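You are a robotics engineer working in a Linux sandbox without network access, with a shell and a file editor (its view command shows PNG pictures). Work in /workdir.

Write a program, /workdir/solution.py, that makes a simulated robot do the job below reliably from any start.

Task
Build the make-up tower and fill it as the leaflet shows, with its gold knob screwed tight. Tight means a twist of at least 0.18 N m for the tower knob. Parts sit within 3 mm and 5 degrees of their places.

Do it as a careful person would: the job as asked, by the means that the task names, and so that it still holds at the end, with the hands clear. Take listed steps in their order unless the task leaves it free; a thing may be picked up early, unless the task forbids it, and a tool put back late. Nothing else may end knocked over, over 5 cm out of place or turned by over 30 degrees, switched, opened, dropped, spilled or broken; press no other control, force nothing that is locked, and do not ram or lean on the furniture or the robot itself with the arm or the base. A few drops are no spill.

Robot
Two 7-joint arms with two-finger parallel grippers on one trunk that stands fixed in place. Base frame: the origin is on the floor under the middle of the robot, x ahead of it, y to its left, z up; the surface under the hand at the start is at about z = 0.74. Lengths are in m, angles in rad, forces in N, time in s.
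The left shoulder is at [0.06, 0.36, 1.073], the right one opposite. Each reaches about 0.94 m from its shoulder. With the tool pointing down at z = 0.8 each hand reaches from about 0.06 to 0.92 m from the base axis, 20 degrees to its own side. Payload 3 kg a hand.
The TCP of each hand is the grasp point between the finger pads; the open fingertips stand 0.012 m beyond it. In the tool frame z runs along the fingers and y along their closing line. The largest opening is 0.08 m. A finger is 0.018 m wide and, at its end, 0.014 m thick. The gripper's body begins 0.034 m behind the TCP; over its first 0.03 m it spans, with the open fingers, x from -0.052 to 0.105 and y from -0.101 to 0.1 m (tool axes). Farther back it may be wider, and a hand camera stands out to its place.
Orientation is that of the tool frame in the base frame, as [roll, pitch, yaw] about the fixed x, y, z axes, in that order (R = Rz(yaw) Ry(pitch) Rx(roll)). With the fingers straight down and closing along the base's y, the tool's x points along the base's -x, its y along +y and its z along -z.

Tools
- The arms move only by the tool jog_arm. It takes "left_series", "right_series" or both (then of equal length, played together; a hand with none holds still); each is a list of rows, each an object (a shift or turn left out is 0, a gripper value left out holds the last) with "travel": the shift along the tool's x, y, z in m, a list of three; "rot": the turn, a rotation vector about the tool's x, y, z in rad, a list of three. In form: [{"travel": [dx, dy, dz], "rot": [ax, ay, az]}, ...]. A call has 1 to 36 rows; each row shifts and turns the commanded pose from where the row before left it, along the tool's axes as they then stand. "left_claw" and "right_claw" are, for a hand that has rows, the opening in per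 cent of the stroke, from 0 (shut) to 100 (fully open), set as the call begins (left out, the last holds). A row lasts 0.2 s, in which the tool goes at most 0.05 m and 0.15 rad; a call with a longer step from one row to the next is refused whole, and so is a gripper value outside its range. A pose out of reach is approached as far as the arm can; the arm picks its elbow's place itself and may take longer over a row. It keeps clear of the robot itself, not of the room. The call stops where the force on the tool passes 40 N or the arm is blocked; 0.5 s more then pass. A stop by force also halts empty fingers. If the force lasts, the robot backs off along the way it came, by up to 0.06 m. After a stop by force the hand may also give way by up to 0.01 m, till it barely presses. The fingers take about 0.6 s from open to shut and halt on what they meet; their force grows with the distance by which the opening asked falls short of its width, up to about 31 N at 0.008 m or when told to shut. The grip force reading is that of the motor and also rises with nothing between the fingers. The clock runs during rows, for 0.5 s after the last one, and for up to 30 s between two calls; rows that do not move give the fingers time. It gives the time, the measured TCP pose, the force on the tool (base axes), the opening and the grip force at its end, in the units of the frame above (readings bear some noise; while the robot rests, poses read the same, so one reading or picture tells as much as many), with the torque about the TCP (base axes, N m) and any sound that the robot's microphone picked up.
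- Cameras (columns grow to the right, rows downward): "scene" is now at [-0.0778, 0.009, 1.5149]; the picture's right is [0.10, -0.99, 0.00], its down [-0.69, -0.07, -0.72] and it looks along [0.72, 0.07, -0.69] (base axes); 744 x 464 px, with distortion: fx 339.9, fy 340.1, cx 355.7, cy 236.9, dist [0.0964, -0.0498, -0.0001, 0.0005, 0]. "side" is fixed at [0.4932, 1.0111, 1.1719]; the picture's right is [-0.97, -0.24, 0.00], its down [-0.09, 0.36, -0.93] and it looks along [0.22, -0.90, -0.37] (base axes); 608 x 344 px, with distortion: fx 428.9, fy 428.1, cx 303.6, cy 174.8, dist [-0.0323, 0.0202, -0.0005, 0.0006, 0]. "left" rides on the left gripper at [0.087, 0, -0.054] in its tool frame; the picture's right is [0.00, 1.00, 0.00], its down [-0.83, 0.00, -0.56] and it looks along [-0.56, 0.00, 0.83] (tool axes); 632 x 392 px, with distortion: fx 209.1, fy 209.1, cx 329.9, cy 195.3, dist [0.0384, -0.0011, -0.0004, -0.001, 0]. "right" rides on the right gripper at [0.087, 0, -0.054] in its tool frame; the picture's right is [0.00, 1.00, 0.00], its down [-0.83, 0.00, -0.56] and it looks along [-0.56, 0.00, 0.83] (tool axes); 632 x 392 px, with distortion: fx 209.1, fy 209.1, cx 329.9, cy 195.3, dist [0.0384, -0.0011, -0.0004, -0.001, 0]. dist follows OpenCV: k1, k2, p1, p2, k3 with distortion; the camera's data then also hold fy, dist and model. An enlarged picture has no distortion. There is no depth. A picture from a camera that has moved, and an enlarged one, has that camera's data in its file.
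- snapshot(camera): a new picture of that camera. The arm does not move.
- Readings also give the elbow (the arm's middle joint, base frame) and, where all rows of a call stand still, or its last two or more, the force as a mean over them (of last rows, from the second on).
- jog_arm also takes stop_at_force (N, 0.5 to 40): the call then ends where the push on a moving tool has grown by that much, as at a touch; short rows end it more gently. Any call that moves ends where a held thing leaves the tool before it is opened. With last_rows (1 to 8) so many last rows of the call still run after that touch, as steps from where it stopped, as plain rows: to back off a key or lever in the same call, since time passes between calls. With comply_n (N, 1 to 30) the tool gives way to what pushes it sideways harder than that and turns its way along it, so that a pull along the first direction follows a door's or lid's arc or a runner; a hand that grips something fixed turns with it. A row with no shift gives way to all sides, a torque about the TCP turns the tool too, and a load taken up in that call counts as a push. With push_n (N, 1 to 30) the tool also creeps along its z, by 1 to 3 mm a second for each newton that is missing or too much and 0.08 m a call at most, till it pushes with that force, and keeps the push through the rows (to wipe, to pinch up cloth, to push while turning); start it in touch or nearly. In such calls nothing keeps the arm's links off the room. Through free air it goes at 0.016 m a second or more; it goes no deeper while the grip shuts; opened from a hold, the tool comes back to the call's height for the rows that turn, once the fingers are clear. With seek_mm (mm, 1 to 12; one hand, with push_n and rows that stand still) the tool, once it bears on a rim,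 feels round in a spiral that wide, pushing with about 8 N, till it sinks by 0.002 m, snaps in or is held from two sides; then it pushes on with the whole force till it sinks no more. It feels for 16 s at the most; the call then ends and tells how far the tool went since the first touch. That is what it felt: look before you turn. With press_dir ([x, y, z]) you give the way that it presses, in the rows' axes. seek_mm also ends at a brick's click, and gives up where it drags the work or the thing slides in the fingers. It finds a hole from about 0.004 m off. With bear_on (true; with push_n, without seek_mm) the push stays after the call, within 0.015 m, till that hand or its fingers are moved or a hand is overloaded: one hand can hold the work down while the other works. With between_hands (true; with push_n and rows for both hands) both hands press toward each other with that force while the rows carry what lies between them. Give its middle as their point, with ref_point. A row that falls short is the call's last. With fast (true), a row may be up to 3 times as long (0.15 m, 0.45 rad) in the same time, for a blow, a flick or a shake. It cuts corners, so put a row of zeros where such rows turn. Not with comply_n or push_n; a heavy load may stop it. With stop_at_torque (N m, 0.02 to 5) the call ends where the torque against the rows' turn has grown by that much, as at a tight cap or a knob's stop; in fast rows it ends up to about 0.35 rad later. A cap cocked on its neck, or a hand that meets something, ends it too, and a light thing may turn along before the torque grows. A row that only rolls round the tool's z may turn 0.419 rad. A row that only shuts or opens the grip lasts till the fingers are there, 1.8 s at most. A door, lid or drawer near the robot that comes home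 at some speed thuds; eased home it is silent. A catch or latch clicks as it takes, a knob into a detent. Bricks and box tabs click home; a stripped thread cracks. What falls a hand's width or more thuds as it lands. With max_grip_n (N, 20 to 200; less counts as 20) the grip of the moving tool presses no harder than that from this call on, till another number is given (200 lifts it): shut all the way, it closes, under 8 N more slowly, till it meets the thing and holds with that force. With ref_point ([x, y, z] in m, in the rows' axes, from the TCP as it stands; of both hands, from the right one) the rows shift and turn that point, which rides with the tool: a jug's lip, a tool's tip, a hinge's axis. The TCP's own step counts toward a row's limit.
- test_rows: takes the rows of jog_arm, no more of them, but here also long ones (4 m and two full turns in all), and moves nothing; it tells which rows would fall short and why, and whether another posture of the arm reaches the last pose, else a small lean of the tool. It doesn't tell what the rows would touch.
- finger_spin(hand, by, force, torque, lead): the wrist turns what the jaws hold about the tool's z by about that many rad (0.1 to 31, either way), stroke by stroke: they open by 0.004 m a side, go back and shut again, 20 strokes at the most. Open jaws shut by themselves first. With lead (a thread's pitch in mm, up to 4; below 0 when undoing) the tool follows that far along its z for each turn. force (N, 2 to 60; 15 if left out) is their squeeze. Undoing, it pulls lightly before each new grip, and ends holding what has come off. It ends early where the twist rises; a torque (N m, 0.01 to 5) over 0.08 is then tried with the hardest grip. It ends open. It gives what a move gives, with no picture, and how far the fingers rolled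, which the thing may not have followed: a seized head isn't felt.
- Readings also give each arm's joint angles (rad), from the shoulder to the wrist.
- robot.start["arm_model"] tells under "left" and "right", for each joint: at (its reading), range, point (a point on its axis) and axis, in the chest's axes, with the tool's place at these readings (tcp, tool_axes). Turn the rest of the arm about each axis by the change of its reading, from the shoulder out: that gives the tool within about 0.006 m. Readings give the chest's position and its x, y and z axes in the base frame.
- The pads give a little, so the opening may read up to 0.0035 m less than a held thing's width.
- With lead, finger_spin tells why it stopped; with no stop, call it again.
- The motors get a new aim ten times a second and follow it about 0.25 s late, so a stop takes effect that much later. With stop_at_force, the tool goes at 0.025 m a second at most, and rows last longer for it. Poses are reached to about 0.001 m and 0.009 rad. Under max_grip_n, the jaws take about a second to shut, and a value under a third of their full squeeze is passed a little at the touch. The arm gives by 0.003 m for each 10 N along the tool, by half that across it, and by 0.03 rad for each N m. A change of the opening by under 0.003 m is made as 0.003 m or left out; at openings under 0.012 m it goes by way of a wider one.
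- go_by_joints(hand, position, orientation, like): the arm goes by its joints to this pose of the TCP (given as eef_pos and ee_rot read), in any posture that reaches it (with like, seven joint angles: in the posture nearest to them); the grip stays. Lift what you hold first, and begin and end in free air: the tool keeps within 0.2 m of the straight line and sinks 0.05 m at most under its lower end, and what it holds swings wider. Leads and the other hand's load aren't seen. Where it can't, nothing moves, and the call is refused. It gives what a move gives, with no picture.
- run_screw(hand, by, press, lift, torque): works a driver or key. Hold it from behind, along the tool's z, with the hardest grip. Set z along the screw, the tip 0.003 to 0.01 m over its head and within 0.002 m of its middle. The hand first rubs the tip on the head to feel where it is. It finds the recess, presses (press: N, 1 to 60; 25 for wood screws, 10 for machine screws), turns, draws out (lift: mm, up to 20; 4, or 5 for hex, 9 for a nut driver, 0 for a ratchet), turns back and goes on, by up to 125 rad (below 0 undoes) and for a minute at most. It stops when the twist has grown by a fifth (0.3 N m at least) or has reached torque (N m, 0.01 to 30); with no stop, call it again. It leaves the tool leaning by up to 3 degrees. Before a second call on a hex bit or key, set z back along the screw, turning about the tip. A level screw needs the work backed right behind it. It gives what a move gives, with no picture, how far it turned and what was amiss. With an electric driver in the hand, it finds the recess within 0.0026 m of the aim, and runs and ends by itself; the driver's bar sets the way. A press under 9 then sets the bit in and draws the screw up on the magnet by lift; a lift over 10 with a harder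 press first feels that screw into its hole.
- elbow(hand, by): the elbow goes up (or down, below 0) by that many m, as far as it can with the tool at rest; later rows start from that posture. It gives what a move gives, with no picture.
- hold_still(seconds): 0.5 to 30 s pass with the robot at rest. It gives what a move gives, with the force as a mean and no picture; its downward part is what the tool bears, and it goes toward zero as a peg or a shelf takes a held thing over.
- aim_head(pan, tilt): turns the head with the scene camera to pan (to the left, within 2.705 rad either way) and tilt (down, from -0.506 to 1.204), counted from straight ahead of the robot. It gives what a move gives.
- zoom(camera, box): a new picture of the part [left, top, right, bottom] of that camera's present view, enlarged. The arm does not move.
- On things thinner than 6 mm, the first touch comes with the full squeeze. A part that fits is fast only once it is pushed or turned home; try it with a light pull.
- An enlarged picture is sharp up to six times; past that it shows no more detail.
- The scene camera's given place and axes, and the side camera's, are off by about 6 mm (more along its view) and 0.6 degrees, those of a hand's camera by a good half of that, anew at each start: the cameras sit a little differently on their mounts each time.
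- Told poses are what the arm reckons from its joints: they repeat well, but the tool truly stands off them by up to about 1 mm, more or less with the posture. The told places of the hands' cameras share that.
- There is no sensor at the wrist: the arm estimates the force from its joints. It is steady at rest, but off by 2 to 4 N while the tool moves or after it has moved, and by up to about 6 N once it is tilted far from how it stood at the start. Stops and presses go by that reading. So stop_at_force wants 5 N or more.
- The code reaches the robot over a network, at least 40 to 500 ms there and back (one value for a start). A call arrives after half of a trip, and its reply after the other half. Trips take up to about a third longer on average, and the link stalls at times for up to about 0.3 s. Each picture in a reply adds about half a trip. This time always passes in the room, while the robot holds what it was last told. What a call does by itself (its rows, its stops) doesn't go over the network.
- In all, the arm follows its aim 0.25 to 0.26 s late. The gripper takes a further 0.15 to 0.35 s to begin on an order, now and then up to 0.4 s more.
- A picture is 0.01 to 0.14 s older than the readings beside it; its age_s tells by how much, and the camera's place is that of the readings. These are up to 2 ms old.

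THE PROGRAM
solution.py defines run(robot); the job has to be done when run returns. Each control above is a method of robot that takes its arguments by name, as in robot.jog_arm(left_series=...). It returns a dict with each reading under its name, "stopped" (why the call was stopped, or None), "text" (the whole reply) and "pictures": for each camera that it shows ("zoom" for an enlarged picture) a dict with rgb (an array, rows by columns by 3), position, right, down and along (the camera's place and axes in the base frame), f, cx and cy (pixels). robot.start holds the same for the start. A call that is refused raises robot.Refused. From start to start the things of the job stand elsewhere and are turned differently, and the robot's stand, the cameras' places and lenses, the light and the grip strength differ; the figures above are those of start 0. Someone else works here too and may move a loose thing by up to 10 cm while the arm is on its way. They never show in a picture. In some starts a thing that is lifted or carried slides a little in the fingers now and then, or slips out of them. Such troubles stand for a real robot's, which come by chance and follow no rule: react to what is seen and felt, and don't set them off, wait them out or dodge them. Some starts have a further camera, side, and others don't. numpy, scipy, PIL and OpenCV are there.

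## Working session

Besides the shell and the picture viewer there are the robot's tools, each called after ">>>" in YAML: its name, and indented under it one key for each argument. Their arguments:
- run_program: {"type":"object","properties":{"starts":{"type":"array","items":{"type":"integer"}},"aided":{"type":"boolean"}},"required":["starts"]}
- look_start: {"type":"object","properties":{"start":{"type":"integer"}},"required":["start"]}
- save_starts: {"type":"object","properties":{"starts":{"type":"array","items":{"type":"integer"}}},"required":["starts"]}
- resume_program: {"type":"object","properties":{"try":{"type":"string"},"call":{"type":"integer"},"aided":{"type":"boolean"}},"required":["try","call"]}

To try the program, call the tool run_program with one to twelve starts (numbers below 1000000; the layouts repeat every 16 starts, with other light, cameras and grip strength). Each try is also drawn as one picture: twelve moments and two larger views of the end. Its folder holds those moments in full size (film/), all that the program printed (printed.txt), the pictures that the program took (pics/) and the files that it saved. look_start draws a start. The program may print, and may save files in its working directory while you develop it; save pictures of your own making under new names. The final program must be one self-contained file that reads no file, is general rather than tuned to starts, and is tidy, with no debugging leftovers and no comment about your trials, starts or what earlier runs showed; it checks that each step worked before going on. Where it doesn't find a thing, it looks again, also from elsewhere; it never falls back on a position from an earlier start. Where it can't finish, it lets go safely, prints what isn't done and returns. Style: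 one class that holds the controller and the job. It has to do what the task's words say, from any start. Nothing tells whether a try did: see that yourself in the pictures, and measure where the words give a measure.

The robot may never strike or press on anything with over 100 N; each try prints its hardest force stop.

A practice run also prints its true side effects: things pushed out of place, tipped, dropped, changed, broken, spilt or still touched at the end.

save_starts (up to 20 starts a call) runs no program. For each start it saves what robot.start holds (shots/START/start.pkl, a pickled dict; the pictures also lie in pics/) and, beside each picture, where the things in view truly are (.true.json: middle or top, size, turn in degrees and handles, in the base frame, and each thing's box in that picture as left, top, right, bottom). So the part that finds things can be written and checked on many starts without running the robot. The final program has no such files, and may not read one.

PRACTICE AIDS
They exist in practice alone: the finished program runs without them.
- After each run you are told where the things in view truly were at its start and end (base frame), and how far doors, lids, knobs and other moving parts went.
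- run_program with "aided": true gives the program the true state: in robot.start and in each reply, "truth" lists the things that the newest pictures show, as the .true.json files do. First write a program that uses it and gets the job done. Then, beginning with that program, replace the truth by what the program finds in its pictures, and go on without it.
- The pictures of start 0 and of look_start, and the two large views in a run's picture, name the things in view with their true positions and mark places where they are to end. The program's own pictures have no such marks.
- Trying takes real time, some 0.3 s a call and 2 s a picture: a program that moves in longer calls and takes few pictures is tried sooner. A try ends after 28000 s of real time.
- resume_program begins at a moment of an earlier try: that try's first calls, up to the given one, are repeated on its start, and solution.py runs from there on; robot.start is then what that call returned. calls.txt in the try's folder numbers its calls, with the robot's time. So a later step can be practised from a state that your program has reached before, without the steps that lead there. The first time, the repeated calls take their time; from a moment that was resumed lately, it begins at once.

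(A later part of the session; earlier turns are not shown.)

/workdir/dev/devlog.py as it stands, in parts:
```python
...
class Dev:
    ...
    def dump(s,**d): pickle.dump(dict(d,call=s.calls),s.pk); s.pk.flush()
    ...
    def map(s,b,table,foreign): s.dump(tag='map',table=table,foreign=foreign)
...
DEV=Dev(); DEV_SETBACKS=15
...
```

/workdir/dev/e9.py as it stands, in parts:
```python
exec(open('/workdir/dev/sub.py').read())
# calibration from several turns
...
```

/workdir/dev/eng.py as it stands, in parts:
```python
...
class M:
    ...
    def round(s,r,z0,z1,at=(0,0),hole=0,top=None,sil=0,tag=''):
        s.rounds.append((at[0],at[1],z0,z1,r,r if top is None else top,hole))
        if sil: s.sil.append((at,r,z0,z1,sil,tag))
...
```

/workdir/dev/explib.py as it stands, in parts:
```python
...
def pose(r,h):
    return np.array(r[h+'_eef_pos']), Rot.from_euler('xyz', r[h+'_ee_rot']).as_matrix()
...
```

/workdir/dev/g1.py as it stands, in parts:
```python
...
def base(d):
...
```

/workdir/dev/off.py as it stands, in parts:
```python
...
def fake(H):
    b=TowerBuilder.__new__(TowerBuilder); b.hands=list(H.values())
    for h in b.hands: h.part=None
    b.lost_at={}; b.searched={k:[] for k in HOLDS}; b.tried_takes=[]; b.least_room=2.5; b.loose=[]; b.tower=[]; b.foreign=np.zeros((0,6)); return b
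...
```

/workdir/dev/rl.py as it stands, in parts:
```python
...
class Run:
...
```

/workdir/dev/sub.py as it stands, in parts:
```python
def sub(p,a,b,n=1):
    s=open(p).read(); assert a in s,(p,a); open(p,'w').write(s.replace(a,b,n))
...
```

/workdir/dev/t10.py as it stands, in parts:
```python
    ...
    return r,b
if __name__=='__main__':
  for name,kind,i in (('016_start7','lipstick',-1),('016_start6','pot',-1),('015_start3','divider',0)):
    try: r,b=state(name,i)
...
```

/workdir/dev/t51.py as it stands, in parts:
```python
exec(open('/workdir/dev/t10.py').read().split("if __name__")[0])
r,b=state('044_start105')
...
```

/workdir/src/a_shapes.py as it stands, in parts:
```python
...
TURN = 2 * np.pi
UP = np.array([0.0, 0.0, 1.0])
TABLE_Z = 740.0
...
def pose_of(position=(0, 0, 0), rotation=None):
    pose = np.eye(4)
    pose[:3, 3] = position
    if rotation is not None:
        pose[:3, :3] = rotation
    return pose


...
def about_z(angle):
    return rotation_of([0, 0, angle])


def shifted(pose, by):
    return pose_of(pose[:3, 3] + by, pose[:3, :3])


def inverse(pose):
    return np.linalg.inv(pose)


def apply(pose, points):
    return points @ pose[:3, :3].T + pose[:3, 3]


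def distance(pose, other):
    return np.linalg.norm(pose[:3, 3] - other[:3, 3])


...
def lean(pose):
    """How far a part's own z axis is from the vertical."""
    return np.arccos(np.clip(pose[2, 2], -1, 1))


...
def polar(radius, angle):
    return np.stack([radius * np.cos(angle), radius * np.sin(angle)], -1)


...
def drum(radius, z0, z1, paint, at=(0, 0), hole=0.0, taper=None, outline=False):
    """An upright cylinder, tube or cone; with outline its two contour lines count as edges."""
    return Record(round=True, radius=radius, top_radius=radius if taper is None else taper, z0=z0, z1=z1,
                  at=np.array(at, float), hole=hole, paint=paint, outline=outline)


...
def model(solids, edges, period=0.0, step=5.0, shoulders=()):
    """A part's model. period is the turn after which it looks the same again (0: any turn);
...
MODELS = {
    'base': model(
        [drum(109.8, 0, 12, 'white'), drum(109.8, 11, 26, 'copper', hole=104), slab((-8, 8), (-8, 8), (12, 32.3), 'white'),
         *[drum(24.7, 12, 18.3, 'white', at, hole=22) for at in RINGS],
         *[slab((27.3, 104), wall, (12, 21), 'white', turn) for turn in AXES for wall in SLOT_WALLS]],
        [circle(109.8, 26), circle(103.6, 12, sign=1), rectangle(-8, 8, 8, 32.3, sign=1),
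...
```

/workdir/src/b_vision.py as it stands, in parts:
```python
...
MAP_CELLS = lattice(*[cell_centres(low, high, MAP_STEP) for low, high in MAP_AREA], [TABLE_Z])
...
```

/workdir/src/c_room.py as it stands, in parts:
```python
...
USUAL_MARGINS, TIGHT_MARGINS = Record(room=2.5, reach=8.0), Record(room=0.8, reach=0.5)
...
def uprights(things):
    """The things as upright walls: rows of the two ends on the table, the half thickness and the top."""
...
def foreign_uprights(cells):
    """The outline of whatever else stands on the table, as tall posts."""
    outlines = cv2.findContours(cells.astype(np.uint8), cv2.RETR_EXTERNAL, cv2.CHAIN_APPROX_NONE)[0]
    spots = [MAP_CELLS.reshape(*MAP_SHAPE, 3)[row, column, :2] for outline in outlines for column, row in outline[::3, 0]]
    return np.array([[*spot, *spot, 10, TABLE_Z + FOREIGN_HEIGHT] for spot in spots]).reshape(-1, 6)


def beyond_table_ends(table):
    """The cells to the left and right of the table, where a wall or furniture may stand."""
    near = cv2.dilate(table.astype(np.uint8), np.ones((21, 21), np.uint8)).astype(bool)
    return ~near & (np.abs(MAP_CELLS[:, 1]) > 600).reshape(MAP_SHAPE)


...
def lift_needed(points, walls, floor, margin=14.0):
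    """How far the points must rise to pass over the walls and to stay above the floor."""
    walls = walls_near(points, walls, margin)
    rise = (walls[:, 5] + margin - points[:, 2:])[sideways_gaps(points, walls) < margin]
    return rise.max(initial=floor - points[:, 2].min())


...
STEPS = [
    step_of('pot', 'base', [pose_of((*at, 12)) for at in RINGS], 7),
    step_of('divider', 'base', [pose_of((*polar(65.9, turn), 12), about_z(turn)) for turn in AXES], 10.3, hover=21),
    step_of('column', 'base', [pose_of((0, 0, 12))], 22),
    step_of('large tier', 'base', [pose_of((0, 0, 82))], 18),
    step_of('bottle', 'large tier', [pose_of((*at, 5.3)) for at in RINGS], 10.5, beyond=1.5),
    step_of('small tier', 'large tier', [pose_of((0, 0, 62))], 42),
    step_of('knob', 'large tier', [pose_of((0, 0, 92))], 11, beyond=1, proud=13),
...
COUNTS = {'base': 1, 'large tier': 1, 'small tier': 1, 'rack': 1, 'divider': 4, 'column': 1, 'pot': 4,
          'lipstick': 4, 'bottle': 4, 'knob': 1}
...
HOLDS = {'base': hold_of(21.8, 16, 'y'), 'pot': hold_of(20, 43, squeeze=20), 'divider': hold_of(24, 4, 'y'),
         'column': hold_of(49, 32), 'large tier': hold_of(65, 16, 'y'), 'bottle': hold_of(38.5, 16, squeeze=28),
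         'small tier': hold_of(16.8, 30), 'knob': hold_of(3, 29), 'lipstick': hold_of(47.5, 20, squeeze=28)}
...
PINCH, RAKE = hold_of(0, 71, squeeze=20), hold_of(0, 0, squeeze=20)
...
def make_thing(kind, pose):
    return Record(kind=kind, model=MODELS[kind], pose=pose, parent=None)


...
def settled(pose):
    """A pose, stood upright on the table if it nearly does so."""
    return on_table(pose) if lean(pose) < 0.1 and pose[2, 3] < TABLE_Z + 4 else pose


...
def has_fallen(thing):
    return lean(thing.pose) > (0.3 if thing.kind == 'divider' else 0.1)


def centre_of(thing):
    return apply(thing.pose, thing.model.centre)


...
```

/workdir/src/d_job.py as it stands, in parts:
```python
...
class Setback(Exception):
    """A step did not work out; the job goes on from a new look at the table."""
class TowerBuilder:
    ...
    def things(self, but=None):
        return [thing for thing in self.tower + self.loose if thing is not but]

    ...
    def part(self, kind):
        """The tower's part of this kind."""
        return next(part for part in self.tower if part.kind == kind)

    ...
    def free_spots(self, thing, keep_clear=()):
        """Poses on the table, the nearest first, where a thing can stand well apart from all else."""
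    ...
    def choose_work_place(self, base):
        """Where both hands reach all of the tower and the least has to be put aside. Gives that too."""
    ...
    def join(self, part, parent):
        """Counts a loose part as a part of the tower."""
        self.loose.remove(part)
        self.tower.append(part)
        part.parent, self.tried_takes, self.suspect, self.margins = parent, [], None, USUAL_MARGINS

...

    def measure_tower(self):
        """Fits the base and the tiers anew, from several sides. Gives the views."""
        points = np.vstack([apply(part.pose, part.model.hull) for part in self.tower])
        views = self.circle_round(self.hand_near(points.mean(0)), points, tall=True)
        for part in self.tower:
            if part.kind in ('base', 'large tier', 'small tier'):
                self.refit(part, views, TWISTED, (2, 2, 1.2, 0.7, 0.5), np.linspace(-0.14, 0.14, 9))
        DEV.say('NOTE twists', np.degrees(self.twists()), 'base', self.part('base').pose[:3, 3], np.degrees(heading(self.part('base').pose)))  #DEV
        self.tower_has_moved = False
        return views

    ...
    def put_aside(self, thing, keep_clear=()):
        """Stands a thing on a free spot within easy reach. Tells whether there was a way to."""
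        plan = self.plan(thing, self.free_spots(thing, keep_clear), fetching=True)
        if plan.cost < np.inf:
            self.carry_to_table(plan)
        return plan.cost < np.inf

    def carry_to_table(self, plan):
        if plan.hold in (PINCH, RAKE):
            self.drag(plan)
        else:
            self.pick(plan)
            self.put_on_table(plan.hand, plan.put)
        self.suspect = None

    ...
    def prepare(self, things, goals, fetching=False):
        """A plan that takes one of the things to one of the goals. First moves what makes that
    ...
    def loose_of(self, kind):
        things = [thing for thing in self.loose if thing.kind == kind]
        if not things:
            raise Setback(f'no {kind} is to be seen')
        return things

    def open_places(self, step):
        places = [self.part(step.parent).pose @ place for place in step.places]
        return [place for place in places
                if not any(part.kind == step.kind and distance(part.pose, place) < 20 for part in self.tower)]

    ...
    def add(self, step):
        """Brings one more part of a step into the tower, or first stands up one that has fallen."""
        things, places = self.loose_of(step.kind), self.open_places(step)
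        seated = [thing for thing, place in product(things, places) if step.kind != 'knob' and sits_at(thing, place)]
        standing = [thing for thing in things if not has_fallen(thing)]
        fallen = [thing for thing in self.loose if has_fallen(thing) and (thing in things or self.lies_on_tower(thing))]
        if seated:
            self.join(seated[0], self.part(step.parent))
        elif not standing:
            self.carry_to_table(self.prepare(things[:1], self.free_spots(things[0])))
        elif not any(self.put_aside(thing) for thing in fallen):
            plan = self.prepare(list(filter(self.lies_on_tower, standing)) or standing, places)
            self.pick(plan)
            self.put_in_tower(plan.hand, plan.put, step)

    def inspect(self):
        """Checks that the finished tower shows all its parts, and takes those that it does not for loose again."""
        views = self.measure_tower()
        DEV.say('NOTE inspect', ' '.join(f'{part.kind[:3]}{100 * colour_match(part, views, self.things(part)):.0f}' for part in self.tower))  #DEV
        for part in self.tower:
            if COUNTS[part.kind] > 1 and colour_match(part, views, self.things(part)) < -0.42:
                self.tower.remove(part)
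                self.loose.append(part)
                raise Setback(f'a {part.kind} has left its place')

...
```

```bash
cd /workdir && cat dev/devlog.py | head -80; grep -n -B3 "slipped" runs/044_start105/log.txt | cut -c1-220
```

```text
import pickle, time, atexit
class Dev:
    def __init__(s): s.log=[]; s.t=0; s.n=0; s.calls=0; s.stop=True; s.lines=[]; s.tries=[]
    def begin(s,robot):
        np.set_printoptions(suppress=True,linewidth=200,precision=2)
        s.f=open('log.txt','w'); s.pk=open('fits.pkl','wb'); s.t0=time.time()
        for name in ('jog_arm','zoom','hold_still','finger_spin','test_rows','elbow','go_by_joints'):
            def wrapped(fn=getattr(robot,name),**kw):
                s.calls+=1; r=fn(**kw); s.t=r.get('time',s.t) or s.t
                if 'zoom' in r.get('pictures',{}): r['pictures']['zoom']['call']=s.calls
                return r
            setattr(robot,name,wrapped)
    def say(s,*a):
        print(f'[{s.calls} {s.t:.0f}'+(f' real {time.time()-s.t0:.0f}]' if a[0]=='PICK' else ']'),*[f'{x:.2f}' if isinstance(x,float) else x for x in a],file=s.f); s.f.flush()
    def dump(s,**d): pickle.dump(dict(d,call=s.calls),s.pk); s.pk.flush()
    def view(s,v): return dict(hand=v.hand.name,tool=v.tool,gap=v.gap,mount=v.hand.mount,focal=v.focal,centre=v.centre,call=v.call,colour=v.hand.table_colour)
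    def jog(s,b,hand,goal,n,opt):
        e=inverse(goal)@hand.tool
        s.say('  jog',hand.name[0],n,goal[:3,3].round(),'err',(hand.tool-goal)[:3,3],(1000*vector_of(e[:3,:3])).round(),'F',np.array(b.reply[hand.name+'_force']),'gap',hand.gap,{k[-4:]:round(v,1) for k,v in opt.items()},b.reply['stopped'] or '')
        if 'blocked' in b.reply['text'] or 'out of reach' in b.reply['text']: s.say('NOTE',b.reply['text'].replace(chr(10),' | '))
    def elbow(s,b,hand,tag): s.say('  elbow',tag,hand.name[0],hand.elbow.round(),np.array(b.reply[hand.name+'_joint angles']),(hand.tool-hand.aim)[:3,3],b.reply['stopped'] or '')
    def fit(s,b,tag,thing,views,fit,frame=None):
        R=(frame if frame is not None else pose_of(rotation=about_z(heading(views[-1].tool))))[:3,:3]
        s.say(' ',tag,thing.kind,'d',(fit.pose-thing.pose)[:3,3]@R,(1000*vector_of(fit.pose[:3,:3]@thing.pose[:3,:3].T)@R).round(),'z',fit.pose[2,3],'sup',float(fit.support),fit.count)
        s.dump(tag=tag,kind=thing.kind,before=thing.pose,pose=fit.pose,support=fit.support,views=[s.view(v) for v in views],others=[(t.kind,t.pose) for t in b.in_sight(thing)])
    def around(s,thing,score):
        if score<0.15: s.say('  around',thing.kind,thing.pose[:2,3].round(),float(score))
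    def adopt(s,kind,fits,likely,last):
        if likely:
            b=max(likely,key=lambda f:f.colour+f.support); s.lines.append(f'{kind[:3]}{b.colour*100:.0f}/{b.support*100:.0f}'); fits=[f for f in fits if f is not b]
        if fits and (last or not likely):
            b=max(fits,key=lambda f:f.colour+f.support); s.lines.append(f'({"" if likely else kind[:3]}{b.colour*100:.0f}/{b.support*100:.0f})')
    def survey(s,b,views):
        s.say('survey',' '.join(s.lines),'missing',{k:b.missing(k) for k in COUNTS if b.missing(k)}); s.lines=[]
        s.dump(tag='survey',views=[s.view(v) for v in views],loose=[(t.kind,t.pose) for t in b.loose],tower=[(t.kind,t.pose) for t in b.tower])
    def fallen(s,b,thing,views,fit):
        kind,spot=thing.kind,centre_of(thing)
        s.say('NOTE fallen',kind,spot.round(),'->',fit.pose[:3,3].round(1),'axis',fit.pose[:3,2],'col',float(fit.colour),'sup',float(fit.support),fit.count)
        s.say('   tries',' | '.join(s.tries)); s.tries=[]
        s.dump(tag='fallen',kind=kind,spot=spot,guess=thing.pose,pose=fit.pose,views=[s.view(v) for v in views],others=[(t.kind,t.pose) for t in b.in_sight()])
    def map(s,b,table,foreign): s.dump(tag='map',table=table,foreign=foreign)
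    def plan(s,b,p):
        s.say('PICK',p.thing.kind,p.hand.name,p.take[:3,3].round(),'->',p.put[:3,3].round(),'h','DRAG' if p.hold in (PINCH,RAKE) else p.hold.height,p.hold.flat,'leans',float(lean(p.take)),float(lean(p.put)),'tools',float(lean(p.take@p.grip@np.diag([1,-1,-1,1]))),float(lean(p.put@p.grip@np.diag([1,-1,-1,1]))),'cost',float(p.cost),'tilt',float(np.arccos(np.clip(-p.grip[2,2],-1,1))),'yaws',float(heading(p.take@p.grip)),float(heading(p.put@p.grip)))
    def press(s,b,hand,goal):
        now=hand.tool@hand.grip; R=about_z(heading(hand.tool))
        s.say(' PRESS',hand.part.kind,(now-goal)[:3,3]@R,(1000*vector_of(now[:3,:3]@goal[:3,:3].T)@R).round(),'F',np.array(b.reply[hand.name+'_force'])@R)
    def setback(s,b,e):
        s.say('SETBACK',e); s.dump(tag='state',loose=[(t.kind,t.pose) for t in b.loose],tower=[(t.kind,t.pose) for t in b.tower],foreign=b.foreign,free=b.free_cells,hands=[(h.tool,h.part and h.part.kind,h.grip) for h in b.hands]); s.n+=1
        if s.n>DEV_SETBACKS: globals()['MOST_SETBACKS_IN_A_ROW']=0
DEV=Dev(); DEV_SETBACKS=15
_make_view=make_view
def make_view(picture,hand):
    v=_make_view(picture,hand); v.call=picture.get('call'); return v
202-[240 464]   jog l 1 [663. 405. 784.] err [-0.19 -0.29 -0.16] [-1.  1. -3.] F [-1.7  2.1  1.1] gap 4.00 {'ip_n': 200, 'claw': 0.0} 
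203-[241 472]   jog l 36 [624. 125. 890.] err [ 0.13  0.62 -0.53] [ 2. -4. -2.] F [-1.5  2.3  0.5] gap 4.00 {} 
204-[242 474]   jog l 11 [607.   7. 890.] err [ 9.6  70.5  -0.12] [-3. -2. 12.] F [-0.7  2.8 -0.2] gap 0.00 {} stopped in row 5 (left hand): the held thing left the tool; the commanded pose is now the measured one
205:[242 474] SETBACK the divider has slipped out of the fingers
--
238-[305 710]   refit divider d [ 0.04  0.1  -0.21] [-0.  1.  0.] z 748.03 sup 0.96 135
239-[306 712]   jog l 1 [660. 370. 784.] err [-0.39  0.05  0.02] [-2. -3. -5.] F [-1.6  1.2  2.4] gap 4.00 {'ip_n': 200, 'claw': 0.0} 
240-[307 713]   jog l 36 [619.  91. 891.] err [ 41.09 280.25 -55.11] [-3.  1. 57.] F [-0.6  1.8  0.4] gap 0.00 {} stopped in row 6 (left hand): the held thing left the tool; the commanded pose is now the measured one
241:[307 713] SETBACK the divider has slipped out of the fingers
--
259-[340 792]   refit divider d [-0.37  0.3   0.63] [-2.  0. -0.] z 748.91 sup 0.95 139
260-[341 794]   jog l 1 [658. 370. 784.] err [-0.19 -0.28  0.08] [ 0. -2.  1.] F [-1.1  2.   3.4] gap 4.00 {'ip_n': 200, 'claw': 0.0} 
261-[342 798]   jog l 36 [619.  91. 890.] err [ 35.18 247.67  -0.81] [   6.   -5. 2207.] F [-1.1  2.3  2.3] gap 0.00 {} stopped in row 15 (left hand): the held thing left the tool; the commanded pose is now the measured 
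262:[342 798] SETBACK the divider has slipped out of the fingers
```

```bash
cd /workdir && cat > /tmp/p.py <<'E'
exec(open('dev/sub.py').read())
sub(D,"""    def measure_tower(self):
        \"\"\"Fits the base and the tiers anew, from several sides. Gives the views.\"\"\"""","""    def measure_tower(self, turns=np.linspace(-0.14, 0.14, 9)):
        \"\"\"Fits the base and the tiers anew, from several sides and from each of these turns. Gives the views.\"\"\"""")
sub(D,"(2, 2, 1.2, 0.7, 0.5), np.linspace(-0.14, 0.14, 9))","(2, 2, 1.2, 0.7, 0.5), turns)")
sub(D,"        views = self.measure_tower()\n","        views = self.measure_tower(turns=[0])\n")
E
python /tmp/p.py; cat dev/sub.py; cat > dev/fall.py <<'E'
# own drop simulation with the program's own models: plausible rest poses on the tower
exec(open('/workdir/dev/t10.py').read().split("if __name__")[0])
import mujoco
def geoms(shape,pose=np.eye(4),extra=''):
    out=[]
    def g(t,size,p):
        p=pose@p; q=Rotation.from_matrix(p[:3,:3]).as_quat()[[3,0,1,2]]
        out.append(f'<geom type="{t}" size="{" ".join(str(s/1000) for s in size)}" pos="{" ".join(map(str,p[:3,3]/1000))}" quat="{" ".join(map(str,q))}" {extra}/>')
    for s in shape.solids:
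        if not s.round: g('box',(s.high-s.low)/2,pose_of(s.axes@(s.low+s.high)/2,s.axes))
        elif s.hole:
            n=24 if s.radius>50 else 10
            for a in np.arange(n)*TURN/n: g('box',((s.radius-s.hole)/2,s.radius*np.tan(np.pi/n),(s.z1-s.z0)/2),pose_of((*(s.at+polar((s.radius+s.hole)/2,a)),(s.z0+s.z1)/2),about_z(a)))
        else: g('cylinder',((s.radius+s.top_radius)/2,(s.z1-s.z0)/2),pose_of((*s.at,(s.z0+s.z1)/2)))
    return '\n'.join(out)
def world(static,kind,pose,extra=''):
    q=Rotation.from_matrix(pose[:3,:3]).as_quat()[[3,0,1,2]]
    return mujoco.MjModel.from_xml_string(f'''<mujoco><option timestep="0.0005" cone="elliptic" impratio="5"/><default><geom friction="0.6 0.005 0.0003" condim="6" solref="0.004 0.8" density="900"/></default><worldbody>
    <geom type="plane" size="2 2 .1" pos="0 0 0.74"/>{"".join(geoms(t.model,t.pose) for t in static)}
    <body pos="{" ".join(map(str,pose[:3,3]/1000))}" quat="{" ".join(map(str,q))}"><freejoint/>{geoms(MODELS[kind])}</body>{extra}</worldbody></mujoco>''')
def result(d): return pose_of(d.qpos[:3]*1000,Rotation.from_quat(d.qpos[[4,5,6,3]]).as_matrix())
def drop(static,kind,pose,rng):
    m=world(static,kind,pose); d=mujoco.MjData(m); d.qvel[:2]=rng.normal(0,.03,2); d.qvel[3:]=rng.normal(0,2,3)
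    for i in range(30):
        mujoco.mj_step(m,d,400)
        if i>2 and np.abs(d.qvel).max()<0.01: break
    return result(d)
def staged(name,kind,rng):
    """A builder with the tower made up to a random part of this kind; gives the step and the part to drop."""
    r=Run(name); b=fake(r.H); e=[e for e in r.L if e['tag']=='survey'][0]; m=[e for e in r.L if e['tag']=='map'][0]
    b.loose=[make_thing(*t) for t in e['loose']]; b.table=m['table']; b.free_cells=m['table']&~m['foreign']; b.foreign=foreign_uprights(m['foreign']|beyond_table_ends(m['table']))
    b.margins=USUAL_MARGINS; base=b.loose_of('base')[0]; place,away=b.choose_work_place(base)
    for t in away: t.pose=b.free_spots(t,[uprights([make_thing('base',place)])])[0]
    base.pose=place; b.join(base,None)
    for step in STEPS:
        n=rng.integers(COUNTS[kind]) if step.kind==kind else len(step.places)
        places=b.open_places(step)
        for i in rng.permutation(len(places))[:n]:
            t=b.loose_of(step.kind)[0]; t.pose=places[i]; b.join(t,b.part(step.parent))
        if step.kind==kind: return b,step,b.loose_of(kind)[0]
NAMES=[os.path.basename(d) for d in sorted(glob.glob('/workdir/runs/044_*'))]
def sample(kind,seed):
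    rng=np.random.default_rng(seed); name=NAMES[seed%len(NAMES)]; b,step,t=staged(name,kind,rng)
    c=b.tower[0].pose[:3,3]; p=pose_of(c+[*polar(125*np.sqrt(rng.random()),rng.uniform(0,TURN)),0],about_z(rng.uniform(0,TURN)))
    floor=TABLE_Z+12+max(MODELS[k].height for k in HOLDS if sum(x.kind==k for x in b.tower)<COUNTS[k])
    up=lift_needed(apply(p,np.vstack([t.model.hull,t.model.skin[:,:3]])),uprights(b.things(t)),floor)
    p=shifted(p,UP*(up+rng.uniform(-8,25)))
    t.pose=settled(drop([x for x in b.things(t) if distance(x.pose,p)<330],kind,p,rng))
    return b,step,t
if __name__=='__main__':
    out={}
    for kind in ['pot','divider','column','large tier','bottle','small tier','knob','lipstick']:
        for seed in range(30):
            t0=time.time(); b,step,t=sample(kind,seed); rel=inverse(b.tower[0].pose)@t.pose
            for h in b.hands: h.pads=None
            out[kind,seed]=dict(loose=[(x.kind,x.pose) for x in b.loose],tower=[(x.kind,x.pose,x.parent and b.tower.index(x.parent)) for x in b.tower],foreign=b.foreign,free=b.free_cells,i=b.loose.index(t))
            print(kind,seed,apply(rel,t.model.centre).round(),round(lean(t.pose),2),f'{time.time()-t0:.1f}s',flush=True)
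    pickle.dump(out,open('/workdir/dev/falls.pkl','wb'))
E
OMP_NUM_THREADS=1 timeout 560 python dev/fall.py > /tmp/fall.txt; awk '{printf "%s | ", $0; if (NR%5==0) print ""}' /tmp/fall.txt | sed 's/\. / /g; s/  */ /g; s/[0-9.]*s |/|/g' | cut -c1-200
```

```text
def sub(p,a,b,n=1):
    s=open(p).read(); assert a in s,(p,a); open(p,'w').write(s.replace(a,b,n))
def cut(p,a,b,new):
    s=open(p).read(); i=s.index(a); j=s.index(b,i) if b else len(s); open(p,'w').write(s[:i]+new+s[j:])
A,B,C,D=[f'/workdir/src/{f}.py' for f in ('a_shapes','b_vision','c_room','d_job')]
pot 0 [ 20 -68 37.] 1.71 | pot 1 [ 45 -52 37.] 1.52 | pot 2 [167 75 14.] 3.14 | pot 3 [-80 -20 42.] 1.78 | pot 4 [128 126 21.] 1.55 | 
pot 5 [-25 78 48.] 0.24 | pot 6 [ -9 -197 21.] 1.55 | pot 7 [ 30 151 21.] 1.55 | pot 8 [-79 -34 42.] 0.29 | pot 9 [-27 -77 40.] 1.63 | 
pot 10 [ 88 125 21.] 1.55 | pot 11 [42 45 36.] 1.79 | pot 12 [64 52 39.] 1.31 | pot 13 [84 12 41.] 1.32 | pot 14 [ 39 -44 37.] 1.38 | 
pot 15 [91 12 44.] 0.94 | pot 16 [10 23 48.] 1.28 | pot 17 [-99 105 21.] 1.55 | pot 18 [ 77 -33 38.] 1.62 | pot 19 [73 15 41.] 1.3 | 
pot 20 [-48 -3 47.] 0.0 | pot 21 [-25 31 33.] 2.79 | pot 22 [46 45 35.] 1.74 | pot 23 [80 13 41.] 1.19 | pot 24 [-47 -50 35.] 1.74 | 
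pot 25 [26 82 39.] 1.74 | pot 26 [ 7 -33 52.] 0.35 | pot 27 [-20 19 46.] 0.66 | pot 28 [207 -2 21.] 1.55 | pot 29 [-7 86 49.] 0.15 | 
divider 0 [ 143 -121 2.] 1.57 | divider 1 [-85 21 27.] 1.54 | divider 2 [ 28 -116 21.] 2.07 | divider 3 [-21 35 48.] 1.23 | divider 4 [-153 140 2.] 1.57 | 
divider 5 [20 32 55.] 1.43 | divider 6 [-126 -78 2.] 1.57 | divider 7 [ 50 -104 25.] 1.95 | divider 8 [-94 148 2.] 1.57 | divider 9 [135 -11 2.] 1.57 | 
divider 10 [146 145 2.] 1.57 | divider 11 [ 82 -84 22.] 2.15 | divider 12 [ -2 116 20.] 2.55 | divider 13 [11 -1 44.] 1.63 | divider 14 [-123 -35 15.] 2.2 | 
divider 15 [ 79 192 2.] 1.57 | divider 16 [29 7 39.] 1.22 | divider 17 [-48 2 27.] 2.03 | divider 18 [-43 -75 41.] 0.54 | divider 19 [124 -95 2.] 1.57 | 
divider 20 [43 8 43.] 0.44 | divider 21 [176 17 2.] 1.57 | divider 22 [ 87 -27 40.] 1.01 | divider 23 [ 99 -75 20.] 2.03 | divider 24 [-141 12 16.] 1.62 | 
divider 25 [ 6 21 34.] 0.18 | divider 26 [-129 -16 18.] 2.01 | divider 27 [ 27 -128 22.] 0.0 | divider 28 [ 2 -3 42.] 1.66 | divider 29 [ 53 -21 53.] 1.02 | 
column 0 [150 -76 16.] 1.57 | column 1 [-255 312 16.] 1.57 | column 2 [ 6 4 52.] 1.38 | column 3 [-13 -10 53.] 1.31 | column 4 [-243 13 16.] 1.57 | 
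column 5 [318 -60 16.] 1.57 | column 6 [-113 -139 16.] 1.57 | column 7 [-159 89 16.] 1.57 | column 8 [710 -86 16.] 1.57 | column 9 [-74 -81 42.] 1.57 | 
column 10 [-14 -36 70.] 1.29 | column 11 [22 17 62.] 1.2 | column 12 [ 3 -4 52.] 1.33 | column 13 [215 -9 16.] 1.57 | column 14 [ -92 -142 16.] 1.57 | 
column 15 [-16 -39 64.] 1.06 | column 16 [-239 -82 16.] 1.57 | column 17 [ 43 245 16.] 1.57 | column 18 [-177 -53 16.] 1.57 | column 19 [ 81 -109 16.] 1.57 | 
column 20 [434 6 16.] 1.57 | column 21 [ 4 -0 51.] 1.36 | column 22 [-66 18 60.] 0.76 | column 23 [ 101 -133 16.] 1.57 | column 24 [-70 -18 55.] 0.64 | 
column 25 [33 18 64.] 0.81 | column 26 [-173 -30 16.] 1.57 | column 27 [ 1 -120 41.] 0.78 | column 28 [16 40 65.] 1.05 | column 29 [44 48 94.] 0.0 | 
large tier 0 [120 -57 62.] 0.66 | large tier 1 [-79 48 59.] 0.62 | large tier 2 [-81 -53 56.] 0.58 | large tier 3 [-80 52 57.] 0.59 | large tier 4 [-83 75 50.] 0.49 | 
large tier 5 [94 37 55.] 0.55 | large tier 6 [-81 -87 47.] 0.45 | large tier 7 [-37 88 58.] 0.6 | large tier 8 [ 79 -75 73.] 0.07 | large tier 9 [ -7 -127 64.] 0.7 | 
large tier 10 [-52 -2 88.] 0.47 | large tier 11 [57 80 56.] 0.57 | large tier 12 [-69 65 59.] 0.61 | large tier 13 [79 48 59.] 0.61 | large tier 14 [-84 -91 55.] 0.54 | 
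large tier 15 [-79 -62 55.] 0.55 | large tier 16 [-70 -63 59.] 0.61 | large tier 17 [25 86 63.] 0.68 | large tier 18 [-111 -39 54.] 0.55 | large tier 19 [ 38 -115 63.] 0.68 | 
large tier 20 [75 49 61.] 0.65 | large tier 21 [-53 -39 77.] 0.55 | large tier 22 [-107 20 54.] 0.54 | large tier 23 [ 67 -77 54.] 0.55 | large tier 24 [-89 -54 53.] 0.53 | 
large tier 25 [55 81 55.] 0.56 | large tier 26 [-106 -31 52.] 0.51 | large tier 27 [ 28 -121 77.] 0.12 | large tier 28 [83 51 56.] 0.57 | large tier 29 [70 69 57.] 0.58 | 
bottle 0 [ -17 -135 32.] 1.02 | bottle 1 [-115 96 13.] 1.57 | bottle 2 [ 99 142 13.] 1.57 | bottle 3 [ -5 -50 113.] 0.0 | bottle 4 [ 49 144 13.] 1.57 | 
bottle 5 [-63 42 122.] 0.0 | bottle 6 [ 73 -126 25.] 0.0 | bottle 7 [151 20 13.] 1.57 | bottle 8 [-52 1 101.] 1.57 | bottle 9 [ 111 -139 13.] 1.57 | 
bottle 10 [ 8 -43 113.] 1.02 | bottle 11 [149 64 13.] 1.57 | bottle 12 [ 18 -60 103.] 1.5 | bottle 13 [151 -20 13.] 1.57 | bottle 14 [ -24 -152 13.] 1.57 | 
bottle 15 [ -7 -49 113.] 0.0 | bottle 16 [-22 -64 104.] 1.48 | bottle 17 [-31 2 101.] 1.57 | bottle 18 [-117 -62 24.] 2.28 | bottle 19 [-54 120 25.] 2.31 | 
bottle 20 [ 38 -3 113.] 0.0 | bottle 21 [-263 153 13.] 1.57 | bottle 22 [ 99 -139 13.] 1.57 | bottle 23 [ 12 54 113.] 0.0 | bottle 24 [121 74 13.] 1.57 | 
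bottle 25 [ 27 -122 25.] 0.0 | bottle 26 [44 82 49.] 0.32 | bottle 27 [-15 30 101.] 1.57 | bottle 28 [181 -90 13.] 1.57 | bottle 29 [-49 4 101.] 1.57 | 
small tier 0 [ -54 -154 48.] 1.77 | small tier 1 [ 66 -125 27.] 2.87 | small tier 2 [ 72 160 24.] 3.14 | small tier 3 [106 117 24.] 3.13 | small tier 4 [ 53 103 34.] 0.63 | 
small tier 5 [-135 106 24.] 3.14 | small tier 6 [ -80 -152 24.] 3.14 | small tier 7 [194 25 24.] 3.14 | small tier 8 [-147 92 24.] 3.14 | small tier 9 [ 68 -96 46.] 1.07 | 
small tier 10 [-12 -48 132.] 0.99 | small tier 11 [153 99 24.] 3.14 | small tier 12 [-23 -55 136.] 0.8 | small tier 13 [178 0 24.] 3.14 | small tier 14 [ 39 -157 24.] 3.14 | 
small tier 15 [-11 -48 132.] 0.98 | small tier 16 [ 7 -61 130.] 2.3 | small tier 17 [-125 129 24.] 3.14 | small tier 18 [-171 -75 24.] 3.14 | small tier 19 [-140 263 6.] 0.0 | 
small tier 20 [117 -58 41.] 2.11 | small tier 21 [-179 85 24.] 3.14 | small tier 22 [ 129 -166 24.] 3.14 | small tier 23 [ 74 173 24.] 3.14 | small tier 24 [108 -85 49.] 2.55 | 
small tier 25 [122 -0 37.] 0.71 | small tier 26 [ -96 -118 26.] 2.93 | small tier 27 [ 15 78 115.] 2.36 | small tier 28 [ 50 -47 148.] 0.0 | small tier 29 [-24 21 137.] 1.67 | 
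knob 0 [ -71 -193 10.] 3.14 | knob 1 [ 34 -246 15.] 1.57 | knob 2 [ 39 102 38.] 0.0 | knob 3 [ -0 159 15.] 1.57 | knob 4 [ 79 192 12.] 0.0 | 
knob 5 [-1108 570 15.] 1.57 | knob 6 [ -98 -176 10.] 3.14 | knob 7 [149 18 15.] 1.57 | knob 8 [-269 -725 15.] 1.57 | knob 9 [ 113 -177 12.] 0.0 | 
knob 10 [-186 -444 15.] 1.57 | knob 11 [177 97 12.] 0.0 | knob 12 [-179 -272 15.] 1.57 | knob 13 [166 8 12.] 0.0 | knob 14 [ 17 -146 15.] 1.57 | 
knob 15 [-134 -179 12.] 0.0 | knob 16 [ 79 -104 15.] 1.57 | knob 17 [-713 25 15.] 1.57 | knob 18 [-141 -97 12.] 0.0 | knob 19 [-75 107 10.] 3.14 | 
knob 20 [ 18 148 15.] 1.57 | knob 21 [-375 163 15.] 1.57 | knob 22 [ 128 -167 15.] 1.57 | knob 23 [ 85 184 12.] 0.0 | knob 24 [ 5 -138 15.] 1.57 | 
knob 25 [ 63 13 103.] 1.57 | knob 26 [ -20 -138 15.] 1.57 | knob 27 [-190 540 15.] 1.57 | knob 28 [124 -85 12.] 0.0 | knob 29 [-152 166 10.] 3.14 | 
lipstick 0 [130 -61 22.] 1.99 | lipstick 1 [-63 -23 129.] 0.35 | lipstick 2 [ 24 255 10.] 1.57 | lipstick 3 [121 109 10.] 1.57 | lipstick 4 [-143 -40 10.] 1.57 | 
lipstick 5 [178 -57 10.] 1.57 | lipstick 6 [ -94 -146 10.] 1.57 | lipstick 7 [ 60 -148 10.] 1.57 | lipstick 8 [99 86 24.] 2.11 | lipstick 9 [132 82 10.] 1.57 | 
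lipstick 10 [-153 104 10.] 1.57 | lipstick 11 [ 119 -125 10.] 1.57 | lipstick 12 [ 78 -222 10.] 1.57 | lipstick 13 [173 -5 10.] 1.57 | lipstick 14 [-69 14 103.] 1.42 | 
lipstick 15 [-63 22 123.] 0.0 | lipstick 16 [156 28 10.] 1.57 | lipstick 17 [178 -5 10.] 1.57 | lipstick 18 [ 92 131 10.] 1.57 | lipstick 19 [157 -59 10.] 1.57 | 
lipstick 20 [ -25 -188 10.] 1.57 | lipstick 21 [ 105 -104 10.] 1.57 | lipstick 22 [ 88 450 10.] 1.57 | lipstick 23 [ -65 -178 10.] 1.57 | lipstick 24 [ -28 -140 22.] 1.18 | 
lipstick 25 [123 98 10.] 1.57 | lipstick 26 [-140 -120 10.] 1.57 | lipstick 27 [191 -32 10.] 1.57 | lipstick 28 [-43 149 10.] 1.57 | lipstick 29 [135 143 10.] 1.57 | 
```

```bash
cd /workdir && cat > dev/t52.py <<'E'
# offline: can the planner recover from the simulated falls?
exec(open('/workdir/dev/fall.py').read().split("if __name__")[0])
DEV.say=lambda *a:None
F=pickle.load(open('/workdir/dev/falls.pkl','rb')); H=Run(NAMES[0]).H
def load(key):
    e=F[key]; b=fake(H); b.loose=[make_thing(*t) for t in e['loose']]; b.tower=[make_thing(*t[:2]) for t in e['tower']]
    for t,s in zip(b.tower,e['tower']): t.parent=None if s[2] is None else b.tower[s[2]]
    b.foreign,b.free_cells,b.margins,b.suspect=e['foreign'],e['free'],USUAL_MARGINS,None
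    return b,b.loose[e['i']]
def on_map(b,t):
    d=np.linalg.norm((MAP_CELLS-centre_of(t))[:,:2],axis=1); return d.min()<10 and b.free_cells.ravel()[d.argmin()] or centre_of(t)[2]>TABLE_Z+30
def sim(key):
    b,t=load(key); out=[]; t0=time.time()
    if not on_map(b,t): return key,'OFF',''
    def tag(p,s):
        out.append(p.thing.kind[:3]+('*' if p.thing is t else '')+s+('!' if b.margins is TIGHT_MARGINS else '')+('DRAG' if p.hold in (PINCH,RAKE) else ''))
        if len(out)>14: raise Setback('loop')
    def carry(p):
        tag(p,'>'); p.thing.pose=settled(p.put)
        if p.thing in b.tower: b.tower.remove(p.thing); b.loose.append(p.thing); out.append('OUT')
        elif p.hold not in (PINCH,RAKE) and has_fallen(p.thing):
            p.thing.pose=settled(drop([],p.thing.kind,shifted(p.put,UP*.5),np.random.default_rng(0),0))
    def pick(p): tag(p,''); b.cur=p.thing
    def put(hand,goal,step): b.cur.pose=goal; b.join(b.cur,b.part(step.parent))
    b.carry_to_table=carry; b.pick=pick; b.put_in_tower=put; b.examine_anew=lambda t:None
    res='ok'
    try:
        while t not in b.tower and (step:=next(filter(b.open_places,STEPS),None)):
            if not has_fallen(t) and t.pose[2,3]<TABLE_Z+1 and distance(t.pose,b.tower[0].pose)>175: break
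            b.add(step)
    except Setback as ex: res='FAIL'; out.append(str(ex)[:20])
    b0,t=load(key); rel=inverse(b0.tower[0].pose)@t.pose
    return key,res,f'{apply(rel,t.model.centre).round()} {lean(t.pose):.2f} '+' '.join(out)+f' {time.time()-t0:.0f}s'
if __name__=='__main__':
    from multiprocessing import Pool
    keys=[k for k in F if len(sys.argv)<2 or k[0] in sys.argv or f'{k[0]}:{k[1]}' in sys.argv]
    with Pool(2) as p:
        for l in p.imap(sim,keys): print(*l,flush=True)
E
sed -i 's/def drop(static,kind,pose,rng):/def drop(static,kind,pose,rng,kick=1):/; s/d.qvel\[:2\]=rng.normal(0,.03,2); d.qvel\[3:\]=rng.normal(0,2,3)/d.qvel[:2]=kick*rng.normal(0,.03,2); d.qvel[3:]=kick*rng.normal(0,2,3)/' dev/fall.py
python - <<'E'
exec(open('dev/sub.py').read())
sub(D,"self.carry_to_table(self.prepare(things[:1], self.free_spots(things[0])))","""if not any(self.put_aside(thing) for thing in things):
                self.carry_to_table(self.prepare(things[:1], self.free_spots(things[0])))""")
E
grep -n "def add" -A18 src/d_job.py; (OMP_NUM_THREADS=1 OPENBLAS_NUM_THREADS=1 python dev/t52.py > /tmp/t52_a.txt 2>&1 &) ; sleep 500; cat /tmp/t52_a.txt | wc -l; grep -v " ok " /tmp/t52_a.txt
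```

```text
846:    def add(self, step):
847-        """Brings one more part of a step into the tower, or first stands up one that has fallen."""
848-        things, places = self.loose_of(step.kind), self.open_places(step)
849-        seated = [thing for thing, place in product(things, places) if step.kind != 'knob' and sits_at(thing, place)]
850-        standing = [thing for thing in things if not has_fallen(thing)]
851-        fallen = [thing for thing in self.loose if has_fallen(thing) and (thing in things or self.lies_on_tower(thing))]
852-        if seated:
853-            self.join(seated[0], self.part(step.parent))
854-        elif not standing:
855-            if not any(self.put_aside(thing) for thing in things):
856-                self.carry_to_table(self.prepare(things[:1], self.free_spots(things[0])))
857-        elif not any(self.put_aside(thing) for thing in fallen):
858-            plan = self.prepare(list(filter(self.lies_on_tower, standing)) or standing, places)
859-            self.pick(plan)
860-            self.put_in_tower(plan.hand, plan.put, step)
861-
862-    def inspect(self):
863-        """Checks that the finished tower shows all its parts, and takes those that it does not for loose again."""
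864-        views = self.measure_tower(turns=[0])
8
Traceback (most recent call last):
  File "/workdir/dev/t52.py", line 2, in <module>
    exec(open('/workdir/dev/fall.py').read().split("if __name__")[0])
    ~~~~^^^^^^^^^^^^^^^^^^^^^^^^^^^^^^^^^^^^^^^^^^^^^^^^^^^^^^^^^^^^^
  File "<string>", line 2
    exec(open('/workdir/dev/t10.py').read().split("
                                                  ^
SyntaxError: unterminated string literal (detected at line 2)
```

```bash
cd /workdir && sed -i "s/read().split(\"if __name__\")\[0\])/read().rsplit(\"if __name__\",1)[0])/" dev/t52.py && (OMP_NUM_THREADS=1 OPENBLAS_NUM_THREADS=1 python dev/t52.py > /tmp/t52_a.txt 2>&1 &) ; sleep 45; cat /tmp/t52_a.txt | head -30
```

```text
('pot', 0) ok [ 20. -68.  37.] 1.71 pot*> 2s
('pot', 1) ok [ 45. -52.  37.] 1.52 pot*> 2s
('pot', 2) ok [167.  75.  14.] 3.14 pot*> pot*> 12s
('pot', 3) ok [-80. -20.  42.] 1.78 pot*> pot*> 5s
('pot', 4) ok [128. 126.  21.] 1.55 pot*> pot*> 5s
('pot', 5) ok [-25.  78.  48.] 0.24 pot*> 3s
('pot', 6) ok [  -9. -197.   21.] 1.55 pot*> pot*> 3s
('pot', 7) ok [ 30. 151.  21.] 1.55 pot*> 2s
('pot', 8) ok [-79. -34.  42.] 0.29 pot*> 3s
('pot', 9) ok [-27. -77.  40.] 1.63 pot*> 3s
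('pot', 10) ok [ 88. 125.  21.] 1.55 pot*> 2s
('pot', 11) ok [42. 45. 36.] 1.79 pot*> pot*> 4s
('pot', 12) ok [64. 52. 39.] 1.31 pot*> 2s
('pot', 13) ok [84. 12. 41.] 1.32 pot*> 1s
('pot', 14) ok [ 39. -44.  37.] 1.38 pot*> 2s
('pot', 15) ok [91. 12. 44.] 0.94 pot*> 1s
```

```bash
sleep 570; wc -l /tmp/t52_a.txt; grep -v " ok " /tmp/t52_a.txt
```

```text
39 /tmp/t52_a.txt
('divider', 3) FAIL [-21.  35.  48.] 1.23 div div div> div> div> div> div> div> div> div> there is no way to t 7s
('divider', 4) OFF 
```

```bash
tail -12 /tmp/t52_a.txt; ps aux | grep t52 | head
```

```text
('pot', 27) ok [-20.  19.  46.] 0.66 pot*> 1s
('pot', 28) ok [207.  -2.  21.] 1.55 pot pot*>!DRAG pot*>! pot*>! 20s
('pot', 29) ok [-7. 86. 49.] 0.15 pot*> 3s
('divider', 0) ok [ 143. -121.    2.] 1.57 div div lip> div*> div*> div*> 50s
('divider', 1) ok [-85.  21.  27.] 1.54 div*> div*> 7s
('divider', 2) ok [  28. -116.   21.] 2.07 div*> div*> 4s
('divider', 3) FAIL [-21.  35.  48.] 1.23 div div div> div> div> div> div> div> div> div> there is no way to t 7s
('divider', 4) OFF 
('divider', 5) ok [20. 32. 55.] 1.43 div*>! div*>! 38s
('divider', 6) ok [-126.  -78.    2.] 1.57 div*> 1s
('divider', 7) ok [  50. -104.   25.] 1.95 bot> div*> div*> 14s
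('divider', 8) ok [-94. 148.   2.] 1.57 div*> div*> 3s
agent     7811  0.0  0.0   4320  2640 ?        S    02:39   0:00 grep t52
```

```bash
cd /workdir && python - <<'E'
exec(open('dev/sub.py').read())
sub('/workdir/dev/t52.py',"        if len(out)>14","        if os.environ.get('V'): print(out[-1],p.hand.name,p.hold.flat,p.hold.height,round(p.cost,1),'take',p.take[:3,3].round(),p.take[:3,2].round(2),'put',p.put[:3,3].round(),p.put[:3,2].round(2),'toolz',(p.take@p.grip)[:3,2].round(2),flush=True)\n        if len(out)>14")
E
V=1 LIM=100 OMP_NUM_THREADS=1 OPENBLAS_NUM_THREADS=1 python dev/t52.py divider:9 divider:0; (LIM=150 OMP_NUM_THREADS=1 OPENBLAS_NUM_THREADS=1 python dev/t52.py divider column 'large tier' bottle 'small tier' knob lipstick > /tmp/t52_a.txt 2>&1 &)
```

```text
div*> right x 32 43.2 take [781. -27. 742.] [ 1.   -0.08  0.  ] put [ 768. -151.  742.] [ 0. -1.  0.] toolz [ 0.39 -0.03 -0.92]
div left y 24 3.0 take [637. 518. 748.] [0.   0.01 1.  ] put [658. -33. 752.] [0. 0. 1.] toolz [-0.   -0.01 -1.  ]
div left y 24 3.0 take [639. 448. 748.] [0. 0. 1.] put [658.  98. 752.] [0. 0. 1.] toolz [-0. -0. -1.]
div*> right x 20 40.1 take [ 768. -151.  742.] [ 0. -1.  0.] put [ 776. -192.  755.] [-0.37  0.88 -0.3 ] toolz [ 0.   -0.3  -0.96]
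lip> right None 47.5 0.4 take [765. -91. 739.] [-0. -0.  1.] put [ 618. -518.  740.] [0. 0. 1.] toolz [ 0.  0. -1.]
div*> right x 20 33.8 take [779. -85. 742.] [ 0.98 -0.19  0.  ] put [ 792. -113.  755.] [-0.68 -0.68 -0.3 ] toolz [ 0.29 -0.05 -0.96]
div*> right x 32 17.1 take [ 794. -111.  742.] [-0.71 -0.71  0.  ] put [672. 248. 740.] [-0. -0.  1.] toolz [ 0.34  0.34 -0.88]
('divider', 0) ok [ 143. -121.    2.] 1.57 div div lip> div*> div*> 30s
div*> right x 20 38.2 take [ 776. -194.  742.] [-0.38  0.92  0.  ] put [ 746. -213.  742.] [-0.38  0.92  0.  ] toolz [ 0.15 -0.36 -0.92]
div*> right x 20 38.2 take [ 746. -213.  742.] [-0.38  0.92  0.  ] put [ 746. -213.  742.] [-0.38  0.92 -0.  ] toolz [ 0.15 -0.36 -0.92]
('divider', 9) FAIL [135. -11.   2.] 1.57 div*> div*> div*> div*> SLOW 100s
```

```bash
sleep 575; wc -l /tmp/t52_a.txt; grep -v " ok " /tmp/t52_a.txt
```

```text
102 /tmp/t52_a.txt
('divider', 4) OFF 
('divider', 7) FAIL [  50. -104.   25.] 1.95 bot> div*> div*> div*> div*> div*> div*> SLOW 150s
('divider', 9) FAIL [135. -11.   2.] 1.57 div*> div*> div*> div*> div*> SLOW 150s
('divider', 14) OFF 
('divider', 16) FAIL [29.  7. 39.] 1.22 pot>! OUT div*>! pot! div*> div*> div*> div*> div*> div*> div*> div*> div*> div*> div*> loop 70s
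('divider', 24) OFF 
('divider', 26) OFF 
('divider', 28) FAIL [ 2. -3. 42.] 1.66 there is no way to t 2s
('column', 1) OFF 
('column', 4) OFF 
('column', 5) OFF 
('column', 7) OFF 
('column', 8) OFF 
('column', 16) OFF 
('column', 20) OFF 
('column', 26) OFF 
('column', 27) FAIL [   1. -120.   41.] 0.78 there is no way to t 18s
('column', 19) FAIL [  81. -109.   16.] 1.57 there is no way to t 57s
('bottle', 10) FAIL [  8. -43. 113.] 1.02 there is no way to t 105s
('bottle', 7) FAIL [151.  20.  13.] 1.57 SLOW 150s
```

```bash
sleep 575; wc -l /tmp/t52_a.txt; grep -v " ok " /tmp/t52_a.txt
```

```text
179 /tmp/t52_a.txt
('divider', 4) OFF 
('divider', 7) FAIL [  50. -104.   25.] 1.95 bot> div*> div*> div*> div*> div*> div*> SLOW 150s
('divider', 9) FAIL [135. -11.   2.] 1.57 div*> div*> div*> div*> div*> SLOW 150s
('divider', 14) OFF 
('divider', 16) FAIL [29.  7. 39.] 1.22 pot>! OUT div*>! pot! div*> div*> div*> div*> div*> div*> div*> div*> div*> div*> div*> loop 70s
('divider', 24) OFF 
('divider', 26) OFF 
('divider', 28) FAIL [ 2. -3. 42.] 1.66 there is no way to t 2s
('column', 1) OFF 
('column', 4) OFF 
('column', 5) OFF 
('column', 7) OFF 
('column', 8) OFF 
('column', 16) OFF 
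('column', 20) OFF 
('column', 26) OFF 
('column', 27) FAIL [   1. -120.   41.] 0.78 there is no way to t 18s
('column', 19) FAIL [  81. -109.   16.] 1.57 there is no way to t 57s
('bottle', 10) FAIL [  8. -43. 113.] 1.02 there is no way to t 105s
('bottle', 7) FAIL [151.  20.  13.] 1.57 SLOW 150s
('bottle', 13) FAIL [151. -20.  13.] 1.57 SLOW 150s
('bottle', 21) OFF 
('small tier', 0) FAIL [ -54. -154.   48.] 1.77 there is no way to t 2s
('small tier', 1) FAIL [  66. -125.   27.] 2.87 there is no way to t 2s
('small tier', 2) FAIL [ 72. 160.  24.] 3.14 there is no way to t 3s
('small tier', 3) FAIL [106. 117.  24.] 3.13 there is no way to t 2s
('small tier', 5) OFF 
('small tier', 6) FAIL [ -80. -152.   24.] 3.14 there is no way to t 2s
('small tier', 7) FAIL [194.  25.  24.] 3.14 there is no way to t 6s
('small tier', 8) OFF 
('small tier', 11) FAIL [153.  99.  24.] 3.14 there is no way to t 6s
('small tier', 13) FAIL [178.   0.  24.] 3.14 there is no way to t 6s
('small tier', 14) FAIL [  39. -157.   24.] 3.14 there is no way to t 2s
('bottle', 26) FAIL [44. 82. 49.] 0.32 SLOW 150s
('small tier', 16) FAIL [  7. -61. 130.] 2.30 there is no way to t 1s
('small tier', 17) FAIL [-125.  129.   24.] 3.14 there is no way to t 2s
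('small tier', 18) FAIL [-171.  -75.   24.] 3.14 there is no way to t 3s
('small tier', 21) OFF 
('small tier', 20) FAIL [117. -58.  41.] 2.11 there is no way to t 6s
('small tier', 22) FAIL [ 129. -166.   24.] 3.14 there is no way to t 7s
('small tier', 23) FAIL [ 74. 173.  24.] 3.14 there is no way to t 2s
('small tier', 24) FAIL [108. -85.  49.] 2.55 there is no way to t 2s
('small tier', 26) FAIL [ -96. -118.   26.] 2.93 there is no way to t 3s
('small tier', 25) FAIL [122.  -0.  37.] 0.71 there is no way to t 6s
('small tier', 27) FAIL [ 15.  78. 115.] 2.36 there is no way to t 2s
('small tier', 29) FAIL [-24.  21. 137.] 1.67 there is no way to t 2s
('knob', 5) OFF 
('knob', 8) OFF 
('knob', 10) OFF 
('knob', 12) OFF 
('knob', 13) FAIL [166.   8.  12.] 0.00 there is no way to t 11s
('knob', 15) OFF 
('knob', 17) OFF 
('knob', 21) OFF 
('knob', 7) FAIL [149.  18.  15.] 1.57 SLOW 150s
('knob', 27) OFF 
('knob', 29) OFF 
```

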